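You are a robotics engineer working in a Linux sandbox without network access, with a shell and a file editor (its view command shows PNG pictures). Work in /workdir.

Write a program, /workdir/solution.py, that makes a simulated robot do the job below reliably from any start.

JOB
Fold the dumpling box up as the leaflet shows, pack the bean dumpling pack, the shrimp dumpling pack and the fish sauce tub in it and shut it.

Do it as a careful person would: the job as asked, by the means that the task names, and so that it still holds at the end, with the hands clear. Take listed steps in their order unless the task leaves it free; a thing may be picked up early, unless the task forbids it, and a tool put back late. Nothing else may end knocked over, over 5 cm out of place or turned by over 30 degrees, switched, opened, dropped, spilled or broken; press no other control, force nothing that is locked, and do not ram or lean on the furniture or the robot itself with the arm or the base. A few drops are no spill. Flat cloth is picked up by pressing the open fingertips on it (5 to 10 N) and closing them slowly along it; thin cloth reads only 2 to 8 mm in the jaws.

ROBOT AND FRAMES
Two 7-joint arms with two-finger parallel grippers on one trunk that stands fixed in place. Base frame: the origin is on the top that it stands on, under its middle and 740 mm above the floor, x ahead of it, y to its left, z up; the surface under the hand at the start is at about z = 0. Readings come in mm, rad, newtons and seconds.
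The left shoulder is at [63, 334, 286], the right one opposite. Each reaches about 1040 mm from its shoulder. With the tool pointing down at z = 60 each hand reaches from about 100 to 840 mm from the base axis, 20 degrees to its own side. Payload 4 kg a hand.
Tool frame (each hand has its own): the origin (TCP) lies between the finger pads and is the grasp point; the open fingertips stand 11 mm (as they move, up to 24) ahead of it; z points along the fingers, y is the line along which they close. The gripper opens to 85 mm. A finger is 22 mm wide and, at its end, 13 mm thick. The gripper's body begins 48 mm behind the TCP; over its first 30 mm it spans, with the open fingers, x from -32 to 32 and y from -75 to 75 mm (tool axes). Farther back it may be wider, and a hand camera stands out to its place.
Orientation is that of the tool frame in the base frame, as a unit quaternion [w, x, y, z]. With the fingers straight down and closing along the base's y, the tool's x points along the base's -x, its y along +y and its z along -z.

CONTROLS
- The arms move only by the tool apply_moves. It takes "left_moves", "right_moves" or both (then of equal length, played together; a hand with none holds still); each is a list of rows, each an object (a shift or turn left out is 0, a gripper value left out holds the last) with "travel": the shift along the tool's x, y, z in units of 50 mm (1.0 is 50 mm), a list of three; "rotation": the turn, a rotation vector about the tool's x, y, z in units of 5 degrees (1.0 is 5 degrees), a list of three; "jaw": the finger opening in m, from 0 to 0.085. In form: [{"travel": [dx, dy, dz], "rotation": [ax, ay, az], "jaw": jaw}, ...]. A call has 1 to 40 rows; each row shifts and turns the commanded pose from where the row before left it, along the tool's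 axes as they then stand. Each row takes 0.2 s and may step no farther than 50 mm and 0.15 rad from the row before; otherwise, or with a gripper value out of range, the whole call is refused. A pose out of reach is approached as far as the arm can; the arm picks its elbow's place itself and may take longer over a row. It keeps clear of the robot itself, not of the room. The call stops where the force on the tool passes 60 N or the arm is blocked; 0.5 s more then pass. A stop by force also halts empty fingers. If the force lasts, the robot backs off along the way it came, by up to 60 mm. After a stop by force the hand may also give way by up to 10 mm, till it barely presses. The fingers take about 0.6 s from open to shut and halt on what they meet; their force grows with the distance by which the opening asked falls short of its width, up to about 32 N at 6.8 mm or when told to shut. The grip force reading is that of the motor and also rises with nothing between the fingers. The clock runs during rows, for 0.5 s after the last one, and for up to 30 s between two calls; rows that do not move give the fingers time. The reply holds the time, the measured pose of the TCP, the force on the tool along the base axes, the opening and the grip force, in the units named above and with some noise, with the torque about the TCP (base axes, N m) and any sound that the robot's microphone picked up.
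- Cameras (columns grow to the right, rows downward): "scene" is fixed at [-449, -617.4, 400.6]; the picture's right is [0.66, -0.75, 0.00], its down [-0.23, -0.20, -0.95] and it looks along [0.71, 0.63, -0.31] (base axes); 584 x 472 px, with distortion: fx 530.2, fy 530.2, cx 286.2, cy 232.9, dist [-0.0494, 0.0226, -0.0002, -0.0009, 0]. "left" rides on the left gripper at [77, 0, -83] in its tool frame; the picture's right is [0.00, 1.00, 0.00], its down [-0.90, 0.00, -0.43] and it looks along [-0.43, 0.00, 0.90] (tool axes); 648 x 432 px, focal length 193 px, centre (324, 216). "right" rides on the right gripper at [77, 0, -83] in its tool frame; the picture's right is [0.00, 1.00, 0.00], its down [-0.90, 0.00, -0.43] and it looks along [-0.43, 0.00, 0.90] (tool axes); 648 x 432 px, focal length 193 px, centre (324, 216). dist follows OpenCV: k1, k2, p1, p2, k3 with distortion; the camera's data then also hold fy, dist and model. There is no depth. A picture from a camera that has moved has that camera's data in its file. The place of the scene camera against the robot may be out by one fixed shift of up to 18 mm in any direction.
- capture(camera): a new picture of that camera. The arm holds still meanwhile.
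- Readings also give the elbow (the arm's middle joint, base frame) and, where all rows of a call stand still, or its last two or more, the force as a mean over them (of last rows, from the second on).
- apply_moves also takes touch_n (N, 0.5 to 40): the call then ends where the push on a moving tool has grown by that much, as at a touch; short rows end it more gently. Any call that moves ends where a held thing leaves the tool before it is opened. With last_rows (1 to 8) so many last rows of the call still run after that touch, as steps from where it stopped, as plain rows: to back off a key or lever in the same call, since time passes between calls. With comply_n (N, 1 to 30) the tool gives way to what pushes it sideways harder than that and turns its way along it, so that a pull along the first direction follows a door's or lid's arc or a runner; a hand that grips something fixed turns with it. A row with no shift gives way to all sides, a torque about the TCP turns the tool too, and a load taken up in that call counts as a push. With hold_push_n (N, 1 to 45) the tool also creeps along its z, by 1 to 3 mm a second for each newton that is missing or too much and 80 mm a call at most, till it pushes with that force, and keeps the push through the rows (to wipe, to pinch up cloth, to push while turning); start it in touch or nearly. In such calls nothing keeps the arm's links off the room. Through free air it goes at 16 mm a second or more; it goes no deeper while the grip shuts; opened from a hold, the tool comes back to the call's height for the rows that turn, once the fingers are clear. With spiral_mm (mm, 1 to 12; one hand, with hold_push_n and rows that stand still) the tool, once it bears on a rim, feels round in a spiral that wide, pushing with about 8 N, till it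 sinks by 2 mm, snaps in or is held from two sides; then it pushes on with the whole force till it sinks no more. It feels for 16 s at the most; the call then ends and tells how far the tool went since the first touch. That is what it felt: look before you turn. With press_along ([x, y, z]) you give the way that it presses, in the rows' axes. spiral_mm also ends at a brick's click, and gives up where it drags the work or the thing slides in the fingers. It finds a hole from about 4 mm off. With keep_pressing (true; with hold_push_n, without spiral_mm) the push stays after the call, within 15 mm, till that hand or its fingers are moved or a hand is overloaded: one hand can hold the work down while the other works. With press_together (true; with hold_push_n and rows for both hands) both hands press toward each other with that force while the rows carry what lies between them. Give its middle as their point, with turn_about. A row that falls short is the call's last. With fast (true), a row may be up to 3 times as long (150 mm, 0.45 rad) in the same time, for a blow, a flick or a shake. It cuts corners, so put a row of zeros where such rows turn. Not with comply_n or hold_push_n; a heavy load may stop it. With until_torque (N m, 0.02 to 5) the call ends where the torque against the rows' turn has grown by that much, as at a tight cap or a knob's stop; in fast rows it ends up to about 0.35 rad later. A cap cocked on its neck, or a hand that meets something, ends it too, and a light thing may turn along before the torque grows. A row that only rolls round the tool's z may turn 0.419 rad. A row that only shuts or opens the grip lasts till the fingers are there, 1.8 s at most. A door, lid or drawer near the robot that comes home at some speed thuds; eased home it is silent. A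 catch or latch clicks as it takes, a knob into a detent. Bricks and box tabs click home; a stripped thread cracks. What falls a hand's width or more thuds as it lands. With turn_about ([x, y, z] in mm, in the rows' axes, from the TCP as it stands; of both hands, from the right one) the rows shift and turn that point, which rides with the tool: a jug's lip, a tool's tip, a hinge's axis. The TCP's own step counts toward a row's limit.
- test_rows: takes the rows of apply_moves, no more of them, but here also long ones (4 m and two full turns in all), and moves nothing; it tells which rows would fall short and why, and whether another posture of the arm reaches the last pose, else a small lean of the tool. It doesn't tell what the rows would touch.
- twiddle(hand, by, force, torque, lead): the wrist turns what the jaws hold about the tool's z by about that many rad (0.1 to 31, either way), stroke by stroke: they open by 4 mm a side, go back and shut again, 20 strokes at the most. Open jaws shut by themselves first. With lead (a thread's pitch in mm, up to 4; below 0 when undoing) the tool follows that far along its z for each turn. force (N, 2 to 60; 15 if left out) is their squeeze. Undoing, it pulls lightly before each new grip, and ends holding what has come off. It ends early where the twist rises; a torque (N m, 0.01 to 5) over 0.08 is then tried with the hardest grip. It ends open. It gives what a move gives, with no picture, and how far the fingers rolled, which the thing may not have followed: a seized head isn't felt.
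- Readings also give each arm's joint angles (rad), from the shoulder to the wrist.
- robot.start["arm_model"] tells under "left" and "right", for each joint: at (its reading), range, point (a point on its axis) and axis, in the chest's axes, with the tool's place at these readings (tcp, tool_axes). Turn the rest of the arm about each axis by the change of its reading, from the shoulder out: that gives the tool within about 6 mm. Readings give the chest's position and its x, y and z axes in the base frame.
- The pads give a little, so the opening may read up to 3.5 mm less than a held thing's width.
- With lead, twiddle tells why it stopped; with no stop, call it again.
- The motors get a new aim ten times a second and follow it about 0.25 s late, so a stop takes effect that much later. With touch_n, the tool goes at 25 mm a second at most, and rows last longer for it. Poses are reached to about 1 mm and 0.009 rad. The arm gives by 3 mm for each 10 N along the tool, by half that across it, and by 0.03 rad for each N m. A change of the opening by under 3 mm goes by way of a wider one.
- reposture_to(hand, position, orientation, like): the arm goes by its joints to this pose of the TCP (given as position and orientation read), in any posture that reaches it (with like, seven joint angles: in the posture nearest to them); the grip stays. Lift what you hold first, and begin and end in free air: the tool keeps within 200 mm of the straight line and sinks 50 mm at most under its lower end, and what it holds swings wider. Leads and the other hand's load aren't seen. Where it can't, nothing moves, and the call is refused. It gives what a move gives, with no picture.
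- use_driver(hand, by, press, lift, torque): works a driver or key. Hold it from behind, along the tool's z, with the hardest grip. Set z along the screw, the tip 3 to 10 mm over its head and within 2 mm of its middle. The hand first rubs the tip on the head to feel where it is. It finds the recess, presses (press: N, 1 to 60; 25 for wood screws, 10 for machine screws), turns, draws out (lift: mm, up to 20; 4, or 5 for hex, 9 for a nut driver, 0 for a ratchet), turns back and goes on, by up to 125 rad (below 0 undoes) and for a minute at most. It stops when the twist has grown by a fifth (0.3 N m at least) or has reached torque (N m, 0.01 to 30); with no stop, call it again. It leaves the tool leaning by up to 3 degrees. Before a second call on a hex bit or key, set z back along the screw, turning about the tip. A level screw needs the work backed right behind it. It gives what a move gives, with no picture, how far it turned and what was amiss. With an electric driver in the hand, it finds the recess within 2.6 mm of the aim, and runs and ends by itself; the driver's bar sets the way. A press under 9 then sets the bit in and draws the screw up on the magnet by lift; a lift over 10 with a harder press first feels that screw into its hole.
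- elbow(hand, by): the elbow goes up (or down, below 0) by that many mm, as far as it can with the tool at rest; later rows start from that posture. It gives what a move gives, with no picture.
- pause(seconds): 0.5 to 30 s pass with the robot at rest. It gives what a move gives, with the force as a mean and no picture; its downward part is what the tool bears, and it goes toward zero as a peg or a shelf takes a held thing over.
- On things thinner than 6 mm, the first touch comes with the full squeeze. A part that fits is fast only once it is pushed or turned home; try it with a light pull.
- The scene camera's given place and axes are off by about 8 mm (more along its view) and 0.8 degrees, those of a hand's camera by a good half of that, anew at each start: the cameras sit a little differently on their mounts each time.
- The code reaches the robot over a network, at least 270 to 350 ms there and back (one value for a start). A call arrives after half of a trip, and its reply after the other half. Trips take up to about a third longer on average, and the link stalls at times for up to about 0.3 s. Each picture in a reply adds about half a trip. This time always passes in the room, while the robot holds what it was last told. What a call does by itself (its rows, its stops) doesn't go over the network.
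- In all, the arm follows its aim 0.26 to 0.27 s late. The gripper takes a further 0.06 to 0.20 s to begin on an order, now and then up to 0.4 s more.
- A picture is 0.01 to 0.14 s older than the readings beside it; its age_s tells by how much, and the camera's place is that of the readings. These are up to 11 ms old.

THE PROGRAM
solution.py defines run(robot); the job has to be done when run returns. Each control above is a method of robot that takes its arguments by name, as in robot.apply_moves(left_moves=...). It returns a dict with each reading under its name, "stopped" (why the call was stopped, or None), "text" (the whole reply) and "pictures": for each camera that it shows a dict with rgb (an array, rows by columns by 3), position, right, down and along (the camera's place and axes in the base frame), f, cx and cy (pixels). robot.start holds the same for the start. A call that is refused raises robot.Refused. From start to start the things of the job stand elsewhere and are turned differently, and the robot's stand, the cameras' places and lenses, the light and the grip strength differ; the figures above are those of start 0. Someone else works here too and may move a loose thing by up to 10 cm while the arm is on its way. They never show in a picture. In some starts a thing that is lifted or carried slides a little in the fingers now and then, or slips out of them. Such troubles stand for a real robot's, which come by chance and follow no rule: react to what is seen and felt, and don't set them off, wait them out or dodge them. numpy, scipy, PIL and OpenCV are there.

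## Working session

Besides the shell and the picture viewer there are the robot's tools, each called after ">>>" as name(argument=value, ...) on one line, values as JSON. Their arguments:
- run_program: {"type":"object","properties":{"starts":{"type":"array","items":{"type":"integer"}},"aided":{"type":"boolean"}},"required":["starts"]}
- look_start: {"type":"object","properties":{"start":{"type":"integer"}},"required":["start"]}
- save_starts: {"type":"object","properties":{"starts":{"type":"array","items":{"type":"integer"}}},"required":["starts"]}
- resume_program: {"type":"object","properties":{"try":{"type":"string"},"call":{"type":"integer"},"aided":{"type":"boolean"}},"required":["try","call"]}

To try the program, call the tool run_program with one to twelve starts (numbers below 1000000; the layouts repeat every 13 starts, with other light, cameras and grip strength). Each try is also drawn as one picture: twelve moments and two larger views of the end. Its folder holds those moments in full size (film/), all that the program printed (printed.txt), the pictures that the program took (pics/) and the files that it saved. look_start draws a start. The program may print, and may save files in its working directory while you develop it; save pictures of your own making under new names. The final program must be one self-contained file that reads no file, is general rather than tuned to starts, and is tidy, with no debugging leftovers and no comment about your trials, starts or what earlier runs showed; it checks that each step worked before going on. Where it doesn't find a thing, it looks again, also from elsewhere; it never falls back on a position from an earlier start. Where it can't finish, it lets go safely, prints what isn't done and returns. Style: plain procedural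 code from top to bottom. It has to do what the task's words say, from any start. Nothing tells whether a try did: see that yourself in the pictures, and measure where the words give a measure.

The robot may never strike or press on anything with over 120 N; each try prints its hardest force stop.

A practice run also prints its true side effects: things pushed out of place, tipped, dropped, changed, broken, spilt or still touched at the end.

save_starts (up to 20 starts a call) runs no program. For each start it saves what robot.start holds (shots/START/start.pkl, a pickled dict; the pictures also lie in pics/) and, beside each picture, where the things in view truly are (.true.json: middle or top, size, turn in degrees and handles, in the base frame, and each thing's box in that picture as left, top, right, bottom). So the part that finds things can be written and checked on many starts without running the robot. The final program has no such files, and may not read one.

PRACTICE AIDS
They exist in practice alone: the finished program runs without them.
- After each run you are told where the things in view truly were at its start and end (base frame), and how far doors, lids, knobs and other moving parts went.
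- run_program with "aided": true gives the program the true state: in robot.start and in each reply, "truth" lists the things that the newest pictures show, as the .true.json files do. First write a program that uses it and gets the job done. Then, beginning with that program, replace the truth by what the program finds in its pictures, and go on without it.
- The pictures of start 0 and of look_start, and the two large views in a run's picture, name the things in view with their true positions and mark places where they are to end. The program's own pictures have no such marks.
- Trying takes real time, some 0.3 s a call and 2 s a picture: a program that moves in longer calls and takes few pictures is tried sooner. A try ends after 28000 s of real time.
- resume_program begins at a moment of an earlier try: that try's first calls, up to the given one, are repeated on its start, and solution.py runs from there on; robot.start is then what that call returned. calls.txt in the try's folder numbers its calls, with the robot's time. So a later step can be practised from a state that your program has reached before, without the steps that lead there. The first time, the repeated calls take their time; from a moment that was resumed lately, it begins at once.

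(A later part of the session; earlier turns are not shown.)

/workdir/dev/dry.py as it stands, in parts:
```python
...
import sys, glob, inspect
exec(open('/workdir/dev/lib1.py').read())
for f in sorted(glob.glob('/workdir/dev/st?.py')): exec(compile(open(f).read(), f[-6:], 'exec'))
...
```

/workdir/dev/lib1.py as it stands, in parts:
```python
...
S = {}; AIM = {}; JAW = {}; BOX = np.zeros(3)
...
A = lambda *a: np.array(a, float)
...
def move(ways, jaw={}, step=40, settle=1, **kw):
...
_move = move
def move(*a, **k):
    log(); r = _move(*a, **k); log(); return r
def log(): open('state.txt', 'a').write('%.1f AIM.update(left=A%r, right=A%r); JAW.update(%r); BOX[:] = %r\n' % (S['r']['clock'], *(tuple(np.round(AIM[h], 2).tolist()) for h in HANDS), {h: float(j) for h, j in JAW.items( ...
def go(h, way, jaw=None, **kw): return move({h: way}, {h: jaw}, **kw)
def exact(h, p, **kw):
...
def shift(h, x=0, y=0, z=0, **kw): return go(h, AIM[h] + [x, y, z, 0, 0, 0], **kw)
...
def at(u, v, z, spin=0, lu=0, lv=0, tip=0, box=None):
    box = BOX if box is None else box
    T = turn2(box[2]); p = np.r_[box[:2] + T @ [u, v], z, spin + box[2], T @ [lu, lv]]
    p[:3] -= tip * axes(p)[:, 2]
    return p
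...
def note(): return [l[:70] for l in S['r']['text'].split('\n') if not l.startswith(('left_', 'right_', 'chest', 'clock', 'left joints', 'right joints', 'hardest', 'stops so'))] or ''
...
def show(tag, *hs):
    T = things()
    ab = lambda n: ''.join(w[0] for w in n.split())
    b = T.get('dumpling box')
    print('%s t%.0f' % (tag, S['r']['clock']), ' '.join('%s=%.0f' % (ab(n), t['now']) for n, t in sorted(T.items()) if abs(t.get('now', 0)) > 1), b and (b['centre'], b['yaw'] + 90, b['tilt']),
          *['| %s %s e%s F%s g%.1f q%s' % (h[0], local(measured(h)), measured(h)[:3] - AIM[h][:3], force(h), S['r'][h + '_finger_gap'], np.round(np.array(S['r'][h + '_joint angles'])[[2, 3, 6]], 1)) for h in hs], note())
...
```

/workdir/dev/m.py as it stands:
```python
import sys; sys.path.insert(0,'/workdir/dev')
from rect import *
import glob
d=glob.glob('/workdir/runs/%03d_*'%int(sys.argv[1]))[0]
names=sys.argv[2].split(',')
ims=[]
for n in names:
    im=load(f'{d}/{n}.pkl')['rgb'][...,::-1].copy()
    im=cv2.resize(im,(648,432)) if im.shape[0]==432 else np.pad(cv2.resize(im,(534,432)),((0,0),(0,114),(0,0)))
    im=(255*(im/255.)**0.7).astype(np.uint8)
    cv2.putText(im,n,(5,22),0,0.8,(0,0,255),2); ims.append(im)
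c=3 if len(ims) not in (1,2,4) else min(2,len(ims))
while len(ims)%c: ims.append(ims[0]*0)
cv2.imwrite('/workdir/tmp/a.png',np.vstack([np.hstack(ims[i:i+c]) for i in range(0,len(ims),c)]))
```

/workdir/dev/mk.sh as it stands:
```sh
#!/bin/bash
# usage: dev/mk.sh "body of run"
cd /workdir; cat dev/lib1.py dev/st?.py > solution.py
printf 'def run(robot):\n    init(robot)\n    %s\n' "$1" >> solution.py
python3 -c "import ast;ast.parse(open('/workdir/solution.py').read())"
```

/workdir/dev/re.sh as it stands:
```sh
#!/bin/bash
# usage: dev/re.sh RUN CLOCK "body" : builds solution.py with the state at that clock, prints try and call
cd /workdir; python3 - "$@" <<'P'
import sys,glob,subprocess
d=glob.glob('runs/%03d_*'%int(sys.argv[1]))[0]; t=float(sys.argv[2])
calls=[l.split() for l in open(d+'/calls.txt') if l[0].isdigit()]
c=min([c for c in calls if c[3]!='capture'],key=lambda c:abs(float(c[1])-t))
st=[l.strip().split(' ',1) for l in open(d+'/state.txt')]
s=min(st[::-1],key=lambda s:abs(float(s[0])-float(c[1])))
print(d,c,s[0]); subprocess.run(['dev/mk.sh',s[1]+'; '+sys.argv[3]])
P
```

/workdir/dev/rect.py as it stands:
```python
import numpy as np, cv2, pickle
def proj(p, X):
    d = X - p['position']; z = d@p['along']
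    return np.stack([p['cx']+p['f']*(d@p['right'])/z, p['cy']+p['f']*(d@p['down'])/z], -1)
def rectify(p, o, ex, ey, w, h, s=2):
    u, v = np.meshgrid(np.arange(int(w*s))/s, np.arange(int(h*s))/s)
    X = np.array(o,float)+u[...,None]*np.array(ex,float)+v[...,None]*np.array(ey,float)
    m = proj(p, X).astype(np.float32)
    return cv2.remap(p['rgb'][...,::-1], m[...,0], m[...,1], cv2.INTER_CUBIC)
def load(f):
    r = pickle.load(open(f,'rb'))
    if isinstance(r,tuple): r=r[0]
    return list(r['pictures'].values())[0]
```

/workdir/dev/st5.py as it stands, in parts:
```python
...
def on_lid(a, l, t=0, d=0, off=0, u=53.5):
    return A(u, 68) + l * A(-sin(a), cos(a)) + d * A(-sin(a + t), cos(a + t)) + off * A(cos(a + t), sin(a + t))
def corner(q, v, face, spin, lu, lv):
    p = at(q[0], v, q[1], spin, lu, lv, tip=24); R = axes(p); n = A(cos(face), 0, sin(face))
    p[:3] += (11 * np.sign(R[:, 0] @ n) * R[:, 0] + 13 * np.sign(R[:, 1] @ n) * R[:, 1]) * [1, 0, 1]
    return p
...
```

>>> resume_program(try="runs/036_start0", call=227, aided=true)

```text
start 0: the program ran to its end; ended at 685 s after 64 calls; force stops 0; side effects: order box lid is still touched; picture: runs/037_start0/film.png
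truly, at the start (base frame, mm): dumpling box middle [168.0, 161.0, 1.0], turned -90.0 degrees; bean dumpling pack middle [183.0, -280.0, 9.0], turned 75.0 degrees; dumpling box inside top [172.0, 161.0, 2.0], turned -90.0 degrees; shrimp dumpling pack middle [122.0, -185.0, 9.0], turned 179.0 degrees; fish sauce tub middle [15.0, -201.0, 9.0], turned -102.0 degrees; dumpling box right lid wing middle [342.0, 58.0, 1.0], turned to 0.0 degrees (shut 90.0, open 0.0); leaflet middle [394.0, -228.0, 133.0], turned -89.0 degrees; dumpling box right back ear middle [254.0, 54.0, 1.0], turned to 0.0 degrees (shut 90.0, open 0.0); dumpling box lid middle [341.0, 161.0, 1.0], turned to -0.0 degrees (shut 90.0, open 0.0); dumpling box tuck flap middle [425.0, 162.0, 1.0], turned to -0.0 degrees (shut 90.0, open 0.0); dumpling box back wall middle [255.0, 161.0, 1.0], turned to -0.0 degrees (shut 90.0, open 0.0); dumpling box right outer wall middle [168.0, 41.0, 1.0], turned to -0.0 degrees (shut 90.0, open 0.0); dumpling box right wall top middle [168.0, 4.0, 1.0], turned to 0.0 degrees (shut 90.0, open 0.0); dumpling box right inner wall middle [168.0, -31.0, 1.0], turned to 0.0 degrees (shut 90.0, open 0.0); dumpling box left lid wing middle [342.0, 264.0, 1.0], turned to 0.0 degrees (shut 90.0, open 0.0); dumpling box left back ear middle [253.0, 268.0, 1.0], turned to 0.0 degrees (shut 90.0, open 0.0)
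truly, at the end (base frame, mm): dumpling box middle [433.0, 346.0, 1.0], turned -90.0 degrees; bean dumpling pack middle [445.0, 348.0, 11.0], turned 171.0 degrees; dumpling box inside top [437.0, 346.0, 2.0], turned -90.0 degrees; shrimp dumpling pack middle [445.0, 345.0, 28.0], turned -8.0 degrees; fish sauce tub middle [447.0, 343.0, 46.0], turned -36.0 degrees; dumpling box tuck flap middle [384.0, 346.0, 113.0], turned to 69.0 degrees (shut 90.0, open 0.0); dumpling box lid middle [452.0, 346.0, 99.0], turned to 61.1 degrees (shut 90.0, open 0.0); dumpling box left lid wing middle [436.0, 422.0, 79.0], turned to 92.3 degrees (shut 90.0, open 0.0); dumpling box left wall top middle [433.0, 430.0, 69.0], turned to 82.8 degrees (shut 90.0, open 0.0); dumpling box right front ear middle [399.0, 262.0, 36.0], turned to 89.6 degrees (shut 90.0, open 0.0); dumpling box right lid wing middle [436.0, 269.0, 79.0], turned to 92.6 degrees (shut 90.0, open 0.0); dumpling box right wall top middle [433.0, 262.0, 69.0], turned to 83.3 degrees (shut 90.0, open 0.0); dumpling box front wall middle [375.0, 346.0, 34.0], turned to 83.0 degrees (shut 90.0, open 0.0); dumpling box left inner wall middle [433.0, 427.0, 36.0], turned to 96.6 degrees (shut 90.0, open 0.0); dumpling box right inner wall middle [433.0, 265.0, 36.0], turned to 96.0 degrees (shut 90.0, open 0.0); dumpling box right outer wall middle [433.0, 260.0, 35.0], turned to 89.6 degrees (shut 90.0, open 0.0)
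truly, parts that move: dumpling box right lid wing turns from 90 (shut) to 0 (open) degrees: 0 at the start, 0 to 172 on the way, 92.6 at the end; dumpling box right back ear turns from 90 (shut) to 0 (open) degrees: 0 at the start, 0 to 89.6 on the way, 89.6 at the end; dumpling box lid turns from 90 (shut) to 0 (open) degrees: -0 at the start, -0.1 to 90.4 on the way, 61.1 at the end; dumpling box tuck flap turns from 90 (shut) to 0 (open) degrees: -0 at the start, -0 to 121.3 on the way, 69 at the end; dumpling box back wall turns from 90 (shut) to 0 (open) degrees: -0 at the start, -0 to 91.1 on the way, 90.8 at the end; dumpling box right outer wall turns from 90 (shut) to 0 (open) degrees: -0 at the start, -0 to 89.6 on the way, 89.6 at the end; dumpling box right wall top turns from 90 (shut) to 0 (open) degrees: 0 at the start, 0 to 84.1 on the way, 83.3 at the end; dumpling box right inner wall turns from 90 (shut) to 0 (open) degrees: 0 at the start, 0 to 96 on the way, 96 at the end
w=96 llw=92 low=90 lwt=83 l=10 rlw=93 tf=40 ([367.0, 347.0, 1.0], 0.0, 0) | r [ 16.  -27.7 229.4] e[ 1.6  2.3 -0.2] F[ 0.6 -0.6  0.3] g0.0 q[-0.7  1.2  1.5] 
tuck 58 85 t629 bw=89 fw=88 lbe=90 lfe=90 liw=96 llw=92 low=90 lwt=83 l=13 rlw=93 tf=58 ([367.0, 347.0, 1.0], 0.0, 0) | r [ 11.8 -26.7 208.8] e[0.3 3.2 2.2] F[-0.1  0.2  3.2] g0.0 q[-0.6  1.3  1.4] 
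tuck 70 98 t630 bw=86 fw=88 lbe=90 lfe=90 liw=96 llw=92 low=90 lwt=83 l=12 rlw=93 tf=86 ([367.0, 347.0, 1.0], 0.0, 0) | r [ 22.2 -26.9 197.8] e[-0.6  3.   2.1] F[ 0.  -0.1  1.9] g0.0 q[-0.6  1.3  1.3] 
tucked t633 bw=83 fw=88 lbe=90 lfe=90 liw=96 llw=92 low=90 lwt=83 rwt=84 tf=42 ([367.0, 347.0, 1.0], 0.0, 0) | r [-38.5 -66.8 272.8] e[ 1.2  3.2 -0.7] F[ 0.  -0.1 -0.2] g0.0 q[-0.8  1.3  1.4] 
ready t647 fw=90 lfe=90 liw=96 llw=92 low=90 l=6 riw=96 rlw=93 row=90 rwt=84 tf=43 ([377.0, 345.0, 1.0], -4.0, 0) | l [ 90.8  29.3 168.4] e[ 1.   1.2 -1.5] F[ 0.8 -0.6  1.8] g0.1 q[ 0.4  2.  -2.1] | r [-83.7  -1.   34.7] e[ 0.2  2.7 -1. ] F[-0.8  0.6  0.6] g0.0 q[ 0.1  1.6 -1.1] 
lid t653 fw=91 lfe=90 liw=96 llw=92 low=90 lwt=83 l=49 riw=96 rlw=93 row=90 tf=42 ([446.0, 345.0, 1.0], 0.0, 0) | l [ -2.7  27.8 147.7] e[ 0.6 -0.3 -2.5] F[ 0.1 -0.1  0.9] g0.1 q[ 0.4  2.1 -2. ] | r [-78.1   0.3  36.5] e[-0.2  4.   0.8] F[-4.7 -1.6  2. ] g0.0 q[ 0.1  1.6 -1.2] 
aside t661 bw=91 fw=91 lbe=90 lfe=90 liw=96 llw=92 low=90 lwt=83 l=49 rlw=93 tf=49 ([445.0, 345.0, 1.0], 0.0, 0) 
tuck in t664 fw=83 liw=96 llw=92 low=90 lwt=83 l=50 riw=96 rlw=93 row=90 rwt=84 tf=121 ([445.0, 346.0, 1.0], 0.0, 0) | l [ -2.4  27.9 147.7] e[ 0.9 -0.2 -2.5] F[ 1.4 -0.3  0.6] g0.1 q[ 0.4  2.1 -2. ] | r [-60.9 -34.8 115.7] e[-1.5  3.4  3.5] F[-6.6 -2.3  4.2] g0.0 q[-0.   1.2 -2.6] 
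entered t667 fw=83 liw=96 llw=92 low=90 lwt=83 l=60 riw=96 rlw=93 row=90 rwt=84 tf=121 ([445.0, 346.0, 1.0], 0.0, 0) | l [-10.4  28.4 135. ] e[4.  0.3 1.5] F[ 3.4 -1.3  8.4] g0.1 q[ 0.4  2.1 -2. ] | r [-70.5 -34.  100.6] e[-7.9  4.2 -4. ] F[-10.4  -1.3  -1.7] g0.0 q[-0.   1.2 -2.6] 
down t672 bw=91 fw=83 lbe=90 lfe=90 liw=97 llw=92 low=90 lwt=83 l=90 rfe=90 tf=89 ([445.0, 346.0, 1.0], 0.0, 0) | l [-21.   29.1  94.8] e[ 2.1  1.  -1.5] F[ 0.2 -0.   0.8] g0.1 q[ 0.3  2.2 -1.8] 
up t673 fw=83 liw=97 llw=92 lwt=83 l=61 rfe=90 riw=96 rlw=93 row=90 rwt=83 tf=69 ([433.0, 346.0, 1.0], 0.0, 0) | l [-23.4  27.4 152.5] e[-0.3 -0.7 -3.8] F[ 1.  -0.5 -0.1] g0.1 q[ 0.4  2.2 -2. ] 
later t684 fw=83 liw=97 llw=92 lwt=83 l=61 rfe=90 riw=96 rlw=93 row=90 rwt=83 tf=69 ([433.0, 346.0, 1.0], 0.0, 0)
```

```bash
cd /workdir; python3 dev/m.py 37 s1,s2,s3,s4; head -13 runs/037_start0/printed.txt | cut -c1-330
```

```text
take t535 bw=83 fw=90 lfe=90 llw=1 lwt=85 l=5 rbe=90 riw=95 row=90 rwt=84 ([434.0, 346.0, 1.0], 0.0, 0) | r [-53.3 -55.1  68.7] e[0.2 1.1 0.1] F[-0.2  0.1 -0. ] g2.1 q[ 0.3  0.9 -2.4] 
half t544 fw=90 lbe=90 lfe=90 liw=95 llw=98 low=90 lwt=85 rbe=90 riw=95 row=90 rwt=84 ([372.0, 346.0, 1.0], 0.0, 0) | l [ 13.1 101.7 126.9] e[ 1.7  0.8 -2. ] F[0.4 1.1 0.8] g0.0 q[ 0.4  2.2 -1.6] 
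flat t551 fw=91 lbe=90 liw=95 llw=172 lwt=84 rbe=90 riw=95 row=90 rwt=84 tf=1 ([446.0, 346.0, 1.0], 0.0, 0) | l [ 28.1  53.9 125. ] e[-3.4  2.6 -2.6] F[-12.    3.5   2.7] g0.0 q[ 0.3  2.2 -1.5] | r [-52.5 -54.6  68.8] e[-2.   1.6  0.2] F[-7.6 -2.5  2.4] g2.1 q[ 0.3  0.9 -2.4] 
wing t555 bw=90 fw=91 lfe=90 llw=92 lwt=84 rbe=90 riw=95 row=90 rwt=84 ([446.0, 346.0, 1.0], 0.0, 0) | l [ 12.4 142.1 177.3] e[ 1.   1.2 -3.6] F[ 0.3  1.  -0.4] g0.0 q[ 0.5  1.8 -1.9] 
take t565 fw=91 lbe=90 lfe=90 liw=95 llw=92 low=90 lwt=85 rbe=90 riw=95 row=90 rwt=84 ([446.0, 346.0, 1.0], 0.0, 0) | l [-52.8  63.6  66.3] e[ 0.7 -1.1  0.9] F[-3.9  1.   5.5] g2.1 q[ 0.1  2.  -0.4] 
half t585 fw=90 lbe=90 lfe=90 liw=95 llw=92 low=90 lwt=84 riw=96 rlw=99 row=90 rwt=84 ([375.0, 352.0, 1.0], 0.0, 0) | r [ 11.7 -97.4 131. ] e[0.4 0.9 0.9] F[-0.6 -0.3  0.9] g0.0 q[-0.5  1.4  1.5] 
flat t592 fw=91 lbe=90 lfe=90 liw=96 llw=92 low=90 lwt=83 rlw=172 rwt=84 tf=1 ([446.0, 346.0, 1.0], 0.0, 0) | r [ 27.5 -47.1 128.5] e[-4.2  1.2 -0.2] F[-9.1 -6.1  1.2] g0.0 q[-0.4  1.1  1.6] | l [-52.7  63.9  66.2] e[-2.2 -0.8  0.8] F[-9.2  1.5 12.2] g1.9 q[ 0.1  2.  -0.4] 
wing t596 bw=90 fw=91 lbe=90 lfe=90 liw=96 llw=92 low=90 lwt=83 rlw=93 rwt=84 ([446.0, 346.0, 1.0], 0.0, 0) | r [  12.8 -134.8  182.6] e[1.5 3.5 0.5] F[0.5 0.5 0. ] g0.0 q[-0.6  1.3  1.8] 
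tuck pinch t607 bw=83 fw=88 lbe=90 lfe=90 liw=96 llw=92 low=90 lwt=83 l=4 rlw=93 tf=18 ([368.0, 347.0, 1.0], 0.0, 0) | r [ 60.6 -24.1 224.8] e[ 0.1  2.2 -0.2] F[-0.7 -1.5  0. ] g2.3 q[-0.3  1.1  0.4] 
bent t611 bw=83 fw=88 lbe=90 lfe=90 liw=96 llw=92 low=90 lwt=83 l=3 rlw=93 tf=62 ([368.0, 347.0, 1.0], 0.0, 0) | r [ 29.6 -23.7 202. ] e[1.7 2.6 1. ] F[-0.9 -3.   0.6] g2.3 q[ 0.5  1.6 -1.1] 
rest t617 bw=83 fw=88 lbe=90 lfe=90 liw=96 llw=92 low=90 lwt=83 l=1 rlw=93 tf=25 ([367.0, 347.0, 1.0], 0.0, 0) | r [ 40.1 -49.9 269.1] e[2.5 2.2 0.5] F[-0.1  0.1  0.5] g29.7 q[-0.5  1.3  0.2] 
tuck 50 55 t626 bw=88 fw=88 lbe=90 lfe=90 liw=96 llw=92 low=90 lwt=83 l=10 rlw=93 tf=40 ([367.0, 347.0, 1.0], 0.0, 0) | r [ 16.  -27.7 229.4] e[ 1.6  2.3 -0.2] F[ 0.6 -0.6  0.3] g0.0 q[-0.7  1.2  1.5] 
tuck 58 85 t629 bw=89 fw=88 lbe=90 lfe=90 liw=96 llw=92 low=90 lwt=83 l=13 rlw=93 tf=58 ([367.0, 347.0, 1.0], 0.0, 0) | r [ 11.8 -26.7 208.8] e[0.3 3.2 2.2] F[-0.1  0.2  3.2] g0.0 q[-0.6  1.3  1.4] 
```

View /workdir/tmp/a.png

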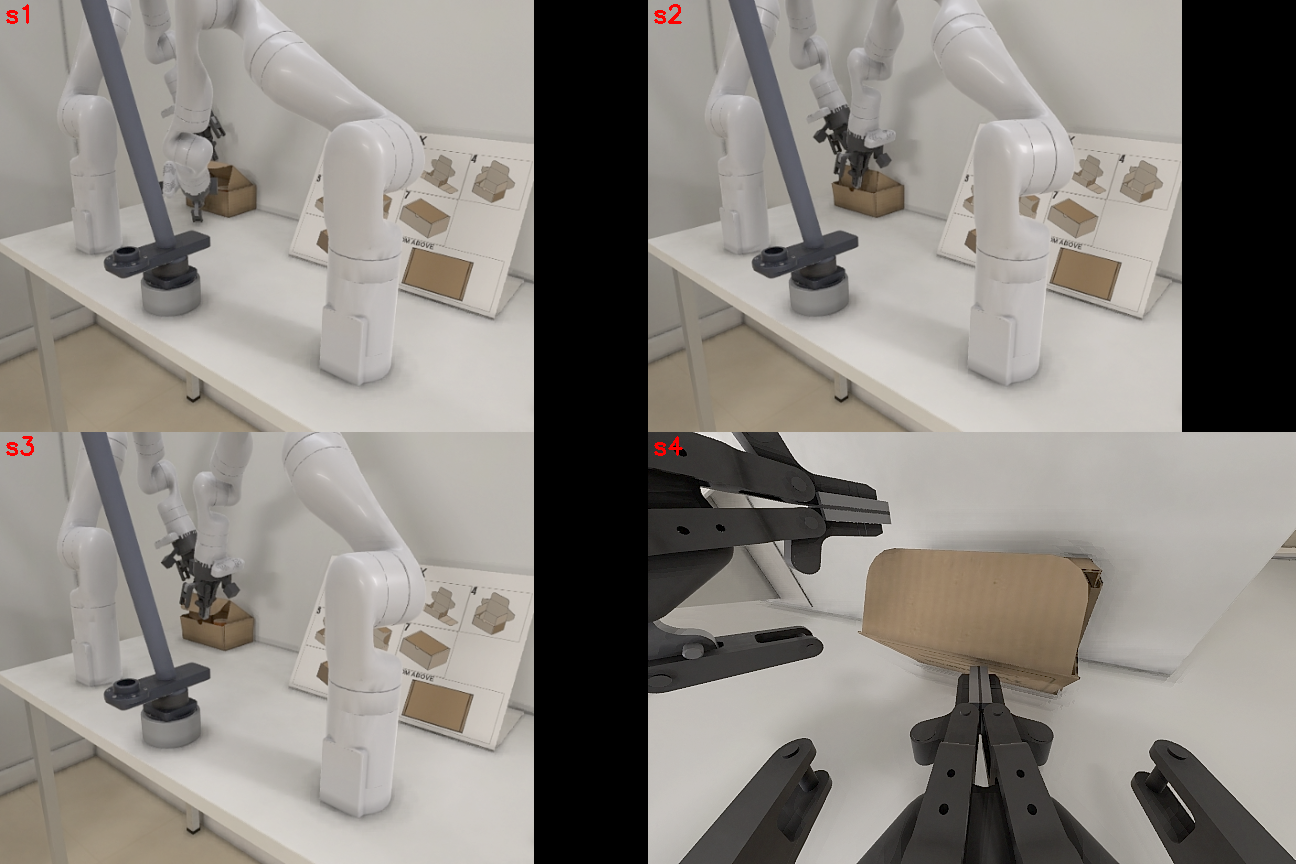

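```bash
cd /workdir; python3 - <<'P'
s=open('dev/lib1.py').read()
s=s.replace("    log(); r = _move(*a, **k); log(); return r","    log(); r = _move(*a, **k); log()\n    if note() and not r['stopped']: print('NOTE', note())\n    return r")
open('dev/lib1.py','w').write(s)
P
cat > dev/st6.py <<'E'

def exp1():
    Lid = lambda a, off=1, l=82: corner(on_lid(a, l, off=off), 20, min(a, 85), 360, -12, 20)
    Stop = lambda u: corner(A(u, 32), 10, 170, -45, -38, -38)
    Tuck = lambda a, t, d=50, off=1: corner(on_lid(a, 104.5, t, d, off), -30, max(a + t, 125), -270, -30, -20)
    go('right', [Stop(-125), at(-150, -60, 130, -135, -25, -20), Tuck(50, 45, off=30), Tuck(50, 45, off=12)]); show('aside')
    for t in (60, 80, 95, 102, 107): go('right', Tuck(50, t), step=8, settle=2); show('t%d' % t, 'right')
    steps = ((53, 107, 50), (56, 107, 46), (60, 106, 40), (63, 104, 36))
    move({'left': [Lid(a) for a, t, d in steps], 'right': [Tuck(a, t, d) for a, t, d in steps]}, step=5, settle=2); show('entered', 'right')
    shift('right', x=-50, y=-30, z=10); show('r off')
    go('left', [Lid(a) for a in (70, 76, 82, 88, 93)], step=6, settle=3); show('down', 'left')
    for a in (90, 86, 82, 76, 70): go('left', Lid(a), step=2, settle=3); show('a%d' % a)
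    shift('left', z=40, step=5); S['r'] = S['robot'].pause(seconds=10); show('later')
E
dev/re.sh 37 653 "exp1()"
```

```text
runs/037_start0 ['280', '652.7', 's', 'apply_moves'] 652.7
```

```bash
cd /workdir; ls; ls dev runs | head -100; cat dev/lib1.py
```

```text
dev
pics
runs
shots
solution.py
start0
tmp
dev:
dry.py
kin.py
lib0.py
lib1.py
m.py
mk.sh
plan.py
re.sh
rect.py
st1.py
st2.py
st3.py
st4.py
st5.py
st6.py

runs:
002_start0
003_start0
004_start0
005_start0
006_start0
007_start0
008_start0
009_start0
010_start0
011_start0
012_start0
013_start0
014_start0
015_start0
016_start0
017_start0
018_start0
019_start0
020_start4
021_start4
022_start0
023_start0
024_start0
025_start0
026_start0
027_start0
028_start0
029_start0
030_start0
031_start0
032_start0
033_start0
034_start0
035_start0
036_start0
037_start0
import numpy as np, cv2, pickle
from scipy.spatial.transform import Rotation as Rot
np.set_printoptions(precision=1, suppress=True, linewidth=170)
HANDS = ('left', 'right')
DOWN = np.diag([-1.0, 1.0, -1.0])
WALL = 500
S = {}; AIM = {}; JAW = {}; BOX = np.zeros(3)
sin = lambda d: np.sin(np.radians(d))
cos = lambda d: np.cos(np.radians(d))
A = lambda *a: np.array(a, float)
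def turn2(d): return np.array([[cos(d), -sin(d)], [sin(d), cos(d)]])
def axes(p):
    return Rot.from_rotvec(np.radians([-p[5], p[4], 0])).as_matrix() @ Rot.from_rotvec(np.radians([0, 0, p[3]])).as_matrix() @ DOWN
def pose_of(position, R, near):
    up = -R[:, 2]; s = np.hypot(up[0], up[1])
    lean = up[:2] / max(s, 1e-9) * np.degrees(np.arctan2(s, up[2]))
    M = Rot.from_rotvec(np.radians([lean[1], -lean[0], 0])).as_matrix() @ R @ DOWN
    spin = np.degrees(np.arctan2(M[1, 0], M[0, 0]))
    return np.r_[position, near + (spin - near + 180) % 360 - 180, lean]
def measured(h):
    q = S['r'][h + '_orientation']; R = Rot.from_quat([*q[1:], q[0]]).as_matrix(); q = np.degrees(S['r'][h + '_joint angles'])
    near = AIM[h][3] if h in AIM else (180 - q[6] - q[0] + q[2] if h == 'left' else q[6] + q[0] - q[2] - 180)
    return pose_of(S['r'][h + '_position'], R, near)
def force(h): return np.array(S['r'].get(h + '_mean force') or S['r'][h + '_wrist_force'], float)
def init(robot):
    S['robot'] = robot; S['r'] = robot.start
    if 'left_position' not in robot.start: S['r'] = robot.pause(seconds=0.5)
    for h in HANDS: AIM[h] = measured(h); JAW[h] = S['r'][h + '_finger_gap']
def row(a, b):
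    R = axes(a)
    return {'travel': (R.T @ (b[:3] - a[:3]) / 50).tolist(), 'rotation': (np.degrees(Rot.from_matrix(R.T @ axes(b)).as_rotvec()) / 5).tolist()}
def move(ways, jaw={}, step=40, settle=1, **kw):
    ways = {h: np.vstack([AIM[h], w]) for h, w in ways.items()}
    rows = {h: [] for h in ways}; ends = {h: [] for h in ways}
    for i in range(len(next(iter(ways.values()))) - 1):
        n = int(np.ceil(max(max(np.linalg.norm(w[i+1, :3] - w[i, :3]) / step, np.linalg.norm(w[i+1, 3:] - w[i, 3:]) / 8, 1) for w in ways.values())))
        for h, w in ways.items():
            ps = np.linspace(w[i], w[i+1], n + 1)
            rows[h] += [row(a, b) for a, b in zip(ps, ps[1:])]; ends[h] += list(ps[1:])
    for h in ways:
        rows[h] += [{} for _ in range(settle)]; ends[h] += [ends[h][-1]] * settle
        if jaw.get(h) is not None: rows[h][0]['jaw'] = jaw[h] / 1000; JAW[h] = jaw[h]
    for h in ways:
        w = np.array([e[:3] - 310 * axes(e)[:, 2] for e in ends[h]]); d = np.linalg.norm(w - [60, 330 if h == 'left' else -330, 286], axis=1)
        if w[:, 0].max() > WALL - 58 or d.min() < 262 or d.max() > 730:
            print('WRIST', h, ways[h][-1], 'x %.0f d %.0f..%.0f' % (w[:, 0].max(), d.min(), d.max()))
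            if w[:, 0].max() > WALL - 50: raise SystemExit
    for i in range(0, len(rows[h]), 40):
        r = S['r'] = S['robot'].apply_moves(**{h + '_moves': rows[h][i:i+40] for h in ways}, **kw)
        for h in ways: AIM[h] = ends[h][i:i+40][-1].copy()
        if 'out of reach' in r['text'] or 'leant' in r['text']:
            print('SHORT', {h: w[-1] for h, w in ways.items()}, note()); snap('scene', 'short'); raise SystemExit
        if r['stopped'] or 'hold_push_n' in kw:
            for h in ways: AIM[h] = measured(h)
            if 'held thing' in str(r['stopped']):
                print('LEFT', note()); n = i + int(r['stopped'].split('row ')[1].split()[0])
                return _move({h: ends[h][min(n, len(ends[h]) - 1):] for h in ways}, {h: JAW[h] for h in ways}, step, 0, **kw)
            if r['stopped'] and 'touch_n' not in kw: print('STOP', {h: w[-1] for h, w in ways.items()}, r['stopped'], note()); snap('scene', 'stop'); raise SystemExit
            break
    return r
_move = move
def move(*a, **k):
    log(); r = _move(*a, **k); log()
    if note() and not r['stopped']: print('NOTE', note())
    return r
def log(): open('state.txt', 'a').write('%.1f AIM.update(left=A%r, right=A%r); JAW.update(%r); BOX[:] = %r\n' % (S['r']['clock'], *(tuple(np.round(AIM[h], 2).tolist()) for h in HANDS), {h: float(j) for h, j in JAW.items()}, BOX.tolist()))
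def go(h, way, jaw=None, **kw): return move({h: way}, {h: jaw}, **kw)
def exact(h, p, **kw):
    go(h, p, settle=2, **kw)
def shift(h, x=0, y=0, z=0, **kw): return go(h, AIM[h] + [x, y, z, 0, 0, 0], **kw)
def grip(h, jaw): return go(h, AIM[h], jaw=jaw, settle=4)
def elbow_up(h):
    if abs(S['r'][h + '_joint angles'][2]) > 0.3: S['r'] = S['robot'].elbow(hand=h, by=300); sync(h)
def sync(h): pass
def at(u, v, z, spin=0, lu=0, lv=0, tip=0, box=None):
    box = BOX if box is None else box
    T = turn2(box[2]); p = np.r_[box[:2] + T @ [u, v], z, spin + box[2], T @ [lu, lv]]
    p[:3] -= tip * axes(p)[:, 2]
    return p
def local(p): return np.r_[turn2(-BOX[2]) @ (p[:2] - BOX[:2]), p[2]]
def posture(h, p):
    side = 1 if h == 'left' else -1
    w = p[:3] - 310 * axes(p)[:, 2] - [60, 330 * side, 286]; az = np.degrees(np.arctan2(w[1], w[0]))
    like = [-side * np.radians(az), 0.4, 0, 1.8, 0, 0.9, np.pi - side * np.radians(p[3] - az)]
    q = Rot.from_matrix(axes(p)).as_quat()
    S['r'] = S['robot'].reposture_to(hand=h, position=p[:3].tolist(), orientation=[q[3], *q[:3]], like=like)
    AIM[h] = p.copy(); sync(h)
def bear(h, d, n, first=0, most=8):
    d = np.r_[d, 0, 0, 0]; k = 3.0 if abs(d[2]) > 0.5 else 1.7; gone = 0; s = first
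    for _ in range(6):
        go(h, AIM[h] + d * s, step=5, settle=3); gone += s
        f = -force(h) @ d[:3]
        if abs(f - n) < 0.5 + 0.2 * n or gone >= most: break
        s = min(np.clip((n - f) / k, -4, 4) + (0.7 if f < 0.8 else 0), most - gone)
    return f
def press(h, p, n=20):
    go(h, p + [0, 0, 12, 0, 0, 0], jaw=0, settle=2); sync(h)
    go(h, p, step=6, settle=0); bear(h, A(0, 0, -1), n, n / 3, 14)
def unpress(h, up=30):
    shift(h, z=up, settle=2); sync(h)
def easy(p):
    while np.linalg.norm(p[:3] - 310 * axes(p)[:, 2] - [60, 330, 286]) < 290: p = p + [0, 0, 0, 0, 1, 0]
    return p
# ---- dev only
def note(): return [l[:70] for l in S['r']['text'].split('\n') if not l.startswith(('left_', 'right_', 'chest', 'clock', 'left joints', 'right joints', 'hardest', 'stops so'))] or ''
def things(): return {t['name'].replace('dumpling box ', ''): t for t in S['r'].get('truth', [])}
def show(tag, *hs):
    T = things()
    ab = lambda n: ''.join(w[0] for w in n.split())
    b = T.get('dumpling box')
    print('%s t%.0f' % (tag, S['r']['clock']), ' '.join('%s=%.0f' % (ab(n), t['now']) for n, t in sorted(T.items()) if abs(t.get('now', 0)) > 1), b and (b['centre'], b['yaw'] + 90, b['tilt']),
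          *['| %s %s e%s F%s g%.1f q%s' % (h[0], local(measured(h)), measured(h)[:3] - AIM[h][:3], force(h), S['r'][h + '_finger_gap'], np.round(np.array(S['r'][h + '_joint angles'])[[2, 3, 6]], 1)) for h in hs], note())
def snap(cam, name=None):
    r = S['robot'].capture(camera=cam)
    if name: pickle.dump((r, S['r']), open(name + '.pkl', 'wb'))
    if 'truth' in r: S['r'] = dict(S['r'], truth=r['truth'])
    return r
def true_box():
    T = things(); b = T['dumpling box']; yaw = b['yaw'] + 90
    BOX[:] = b['centre'][0], b['centre'][1], (yaw + 180) % 360 - 180
```

```bash
cd /workdir; cat dev/st5.py dev/st6.py; tail -30 solution.py; cat dev/mk.sh dev/re.sh
```

```text
def take(h):
    s = 1 if h == 'left' else -1
    P = lambda back: at(-53.5, s * 52, 45, 270 * s, 0, 32 if s > 0 else -10, tip=24 + back)
    go(h, P(80), jaw=40); go(h, P(0), settle=2); grip(h, 0); show('take', h)
def slide(off, *hs):
    d = WALL - 54 - off - BOX[0]; move({h: AIM[h] + [d, 0, 0, 0, 0, 0] for h in hs}, step=15); BOX[0] += d
def leave(h):
    grip(h, 30); go(h, AIM[h] - np.r_[80 * axes(AIM[h])[:, 2], 0, 0, 0])
def wing(h):
    s = 1 if h == 'left' else -1; spin = 360 if s > 0 else 0; other = HANDS[s > 0]
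    def P(w, away=0, z=108):
        n = A(cos(w), s * sin(w), 0); lean = (np.interp(w, [60, 180], [-12, -25]), 25 if s > 0 else -17); R = axes(at(0, 0, 0, spin, *lean))
        q = A(np.interp(w, [0, 40], [68, 53.5]), s * 77.5, z) + 36 * A(-sin(w), s * cos(w), 0) + n * (1 + away + 11 * abs(R[:, 0] @ n) + 13 * abs(R[:, 1] @ n))
        return at(*q, spin, *lean, tip=24)
    slide(75, other)
    go(h, [at(-40, s * 190, 200, spin), P(0, 12, 170) + [0, s * 60, 0, 0, 0, 0], P(0, 12) + [0, s * 40, 0, 0, 0, 0]], jaw=0)
    go(h, [P(0, 10)] + [P(w) for w in range(10, 91, 10)], step=10); show('half', h)
    slide(0, h, other); shift(other, x=3)
    go(h, [P(w) for w in range(100, 171, 10)] + [P(180, 0)], step=10, settle=3); show('flat', h, other)
    go(h, [P(w, 4) for w in (160, 140, 120, 100)] + [P(90, 30), P(90, 40, 160)], step=20); shift(other, x=-3); show('wing', h)
def on_lid(a, l, t=0, d=0, off=0, u=53.5):
    return A(u, 68) + l * A(-sin(a), cos(a)) + d * A(-sin(a + t), cos(a + t)) + off * A(cos(a + t), sin(a + t))
def corner(q, v, face, spin, lu, lv):
    p = at(q[0], v, q[1], spin, lu, lv, tip=24); R = axes(p); n = A(cos(face), 0, sin(face))
    p[:3] += (11 * np.sign(R[:, 0] @ n) * R[:, 0] + 13 * np.sign(R[:, 1] @ n) * R[:, 1]) * [1, 0, 1]
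    return p
def tuck():
    h = 'right'
    def G(t, back=0, lean=None):
        q = on_lid(-7, 104.5, t, 34, u=62); R = Rot.from_rotvec([0, np.radians(7 - t if lean is None else lean), 0]).as_matrix() @ axes(A(0, 0, 0, -90, 0, -28))
        return pose_of(at(q[0], -15, q[1])[:3] - (24 + back) * R[:, 2], R, -90)
    slide(85, 'left')
    go(h, [at(-20, -150, 260, -90, 0, -15), G(15, 60, -20)], jaw=60); go(h, G(15, 0, -20), settle=2); go(h, G(22), jaw=0, settle=4); show('tuck pinch', h)
    go(h, [G(t) for t in range(25, 66, 5)], step=10, settle=2); show('bent', h)
    go(h, [G(t) for t in (50, 40, 28)]); grip(h, 30); go(h, G(28, 55)); show('rest', h)
    P = lambda u, f, off=1: corner(on_lid(0, 104, f, 48, off, u), -20, f, 0, np.interp(f, [20, 98], [-12, -22]), -25)
    go(h, P(74, 20, 12) + [-10, -10, 45, 0, 0, 0], jaw=0); go(h, P(74, 20, 12))
    for u, f in ((70, 25), (62, 35), (50, 55), (50, 70), (58, 85), (70, 98)):
        go(h, P(u, f), step=8, settle=0)
        if f in (55, 85, 98): show('tuck %d %d' % (u, f), h)
    go(h, [P(74, 75, 5), P(74, 50, 15), P(74, 50, 15) + [-90, -40, 30, 0, 0, 0]], step=20); show('tucked', h)
def shut():
    Lid = lambda a, off=1, l=82: corner(on_lid(a, l, off=off), 20, min(a, 85), 360, -12, 20)
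    Stop = lambda u: corner(A(u, 32), 10, 170, -45, -38, -38)
    Tuck = lambda a, t, d=50, off=1: corner(on_lid(a, 104.5, t, d, off), -30, a + t, -270, -8, -20)
    slide(75, 'left'); leave('left')
    go('right', [at(-130, -60, 130, -45, -20, -20), Stop(-75) + [0, 0, 20, 0, 0, 0], Stop(-57)], jaw=0)
    go('left', [at(0, 170, 220, 360), Lid(0, 30) + [0, 30, 60, 0, 0, 0], Lid(0, 30)], jaw=0); show('ready', 'left', 'right')
    L, R = [], []; x0 = BOX[0]
    for a in np.linspace(0, 50, 11):
        BOX[0] = np.interp(a, [10, 50], [x0, WALL - 54]); L.append(Lid(a)); R.append(Stop(np.interp(a, [0, 45, 50], [-54.5, -54.5, -51])))
    move({'left': L, 'right': R}, step=8, settle=2); show('lid', 'left', 'right'); snap('scene', 's1')
    go('right', [Stop(-125), at(-150, -60, 120, -135, -15, -20), Tuck(50, 55, off=30), Tuck(50, 55, off=8)]); show('aside')
    go('right', [Tuck(50, t) for t in range(60, 113, 13)], step=8, settle=2); show('tuck in', 'left', 'right')
    steps = ((53, 112, 50), (56, 112, 46), (60, 110, 40), (64, 108, 34))
    move({'left': [Lid(a) for a, t, d in steps], 'right': [Tuck(a, t, d) for a, t, d in steps]}, step=5, settle=2); show('entered', 'left', 'right'); snap('scene', 's2')
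    shift('right', x=-50, y=-30, z=10)
    go('left', [Lid(a) for a in (70, 76, 82, 88, 91)], step=6, settle=3); show('down', 'left')
    shift('left', z=60); show('up', 'left'); S['r'] = S['robot'].pause(seconds=10); show('later'); snap('scene', 's3'); snap('left', 's4')
def finish():
    go('right', [A(300, -200, 330, -180, 0, 0), A(330, 150, 250, -270, 0, 0)])
    take('right'); wing('left'); slide(0, 'right'); go('left', at(-50, 170, 180, 270, 0, 25)); take('left'); leave('right')
    wing('right'); go('right', at(-60, -150, 230, -90)); tuck(); shut()

def exp1():
    Lid = lambda a, off=1, l=82: corner(on_lid(a, l, off=off), 20, min(a, 85), 360, -12, 20)
    Stop = lambda u: corner(A(u, 32), 10, 170, -45, -38, -38)
    Tuck = lambda a, t, d=50, off=1: corner(on_lid(a, 104.5, t, d, off), -30, max(a + t, 125), -270, -30, -20)
    go('right', [Stop(-125), at(-150, -60, 130, -135, -25, -20), Tuck(50, 45, off=30), Tuck(50, 45, off=12)]); show('aside')
    for t in (60, 80, 95, 102, 107): go('right', Tuck(50, t), step=8, settle=2); show('t%d' % t, 'right')
    steps = ((53, 107, 50), (56, 107, 46), (60, 106, 40), (63, 104, 36))
    move({'left': [Lid(a) for a, t, d in steps], 'right': [Tuck(a, t, d) for a, t, d in steps]}, step=5, settle=2); show('entered', 'right')
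    shift('right', x=-50, y=-30, z=10); show('r off')
    go('left', [Lid(a) for a in (70, 76, 82, 88, 93)], step=6, settle=3); show('down', 'left')
    for a in (90, 86, 82, 76, 70): go('left', Lid(a), step=2, settle=3); show('a%d' % a)
    shift('left', z=40, step=5); S['r'] = S['robot'].pause(seconds=10); show('later')
    for a in np.linspace(0, 50, 11):
        BOX[0] = np.interp(a, [10, 50], [x0, WALL - 54]); L.append(Lid(a)); R.append(Stop(np.interp(a, [0, 45, 50], [-54.5, -54.5, -51])))
    move({'left': L, 'right': R}, step=8, settle=2); show('lid', 'left', 'right'); snap('scene', 's1')
    go('right', [Stop(-125), at(-150, -60, 120, -135, -15, -20), Tuck(50, 55, off=30), Tuck(50, 55, off=8)]); show('aside')
    go('right', [Tuck(50, t) for t in range(60, 113, 13)], step=8, settle=2); show('tuck in', 'left', 'right')
    steps = ((53, 112, 50), (56, 112, 46), (60, 110, 40), (64, 108, 34))
    move({'left': [Lid(a) for a, t, d in steps], 'right': [Tuck(a, t, d) for a, t, d in steps]}, step=5, settle=2); show('entered', 'left', 'right'); snap('scene', 's2')
    shift('right', x=-50, y=-30, z=10)
    go('left', [Lid(a) for a in (70, 76, 82, 88, 91)], step=6, settle=3); show('down', 'left')
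    shift('left', z=60); show('up', 'left'); S['r'] = S['robot'].pause(seconds=10); show('later'); snap('scene', 's3'); snap('left', 's4')
def finish():
    go('right', [A(300, -200, 330, -180, 0, 0), A(330, 150, 250, -270, 0, 0)])
    take('right'); wing('left'); slide(0, 'right'); go('left', at(-50, 170, 180, 270, 0, 25)); take('left'); leave('right')
    wing('right'); go('right', at(-60, -150, 230, -90)); tuck(); shut()

def exp1():
    Lid = lambda a, off=1, l=82: corner(on_lid(a, l, off=off), 20, min(a, 85), 360, -12, 20)
    Stop = lambda u: corner(A(u, 32), 10, 170, -45, -38, -38)
    Tuck = lambda a, t, d=50, off=1: corner(on_lid(a, 104.5, t, d, off), -30, max(a + t, 125), -270, -30, -20)
    go('right', [Stop(-125), at(-150, -60, 130, -135, -25, -20), Tuck(50, 45, off=30), Tuck(50, 45, off=12)]); show('aside')
    for t in (60, 80, 95, 102, 107): go('right', Tuck(50, t), step=8, settle=2); show('t%d' % t, 'right')
    steps = ((53, 107, 50), (56, 107, 46), (60, 106, 40), (63, 104, 36))
    move({'left': [Lid(a) for a, t, d in steps], 'right': [Tuck(a, t, d) for a, t, d in steps]}, step=5, settle=2); show('entered', 'right')
    shift('right', x=-50, y=-30, z=10); show('r off')
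    go('left', [Lid(a) for a in (70, 76, 82, 88, 93)], step=6, settle=3); show('down', 'left')
    for a in (90, 86, 82, 76, 70): go('left', Lid(a), step=2, settle=3); show('a%d' % a)
    shift('left', z=40, step=5); S['r'] = S['robot'].pause(seconds=10); show('later')
def run(robot):
    init(robot)
    AIM.update(left=A(442.73, 374.15, 150.17, 360.0, -12.0, 20.0), right=A(368.1, 342.32, 35.71, -45.0, -38.0, -38.0)); JAW.update({'left': 0.0, 'right': 0.0}); BOX[:] = [446.0, 346.0, 0.0]; exp1()
#!/bin/bash
# usage: dev/mk.sh "body of run"
cd /workdir; cat dev/lib1.py dev/st?.py > solution.py
printf 'def run(robot):\n    init(robot)\n    %s\n' "$1" >> solution.py
python3 -c "import ast;ast.parse(open('/workdir/solution.py').read())"
#!/bin/bash
# usage: dev/re.sh RUN CLOCK "body" : builds solution.py with the state at that clock, prints try and call
cd /workdir; python3 - "$@" <<'P'
import sys,glob,subprocess
d=glob.glob('runs/%03d_*'%int(sys.argv[1]))[0]; t=float(sys.argv[2])
calls=[l.split() for l in open(d+'/calls.txt') if l[0].isdigit()]
c=min([c for c in calls if c[3]!='capture'],key=lambda c:abs(float(c[1])-t))
st=[l.strip().split(' ',1) for l in open(d+'/state.txt')]
s=min(st[::-1],key=lambda s:abs(float(s[0])-float(c[1])))
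print(d,c,s[0]); subprocess.run(['dev/mk.sh',s[1]+'; '+sys.argv[3]])
P
```

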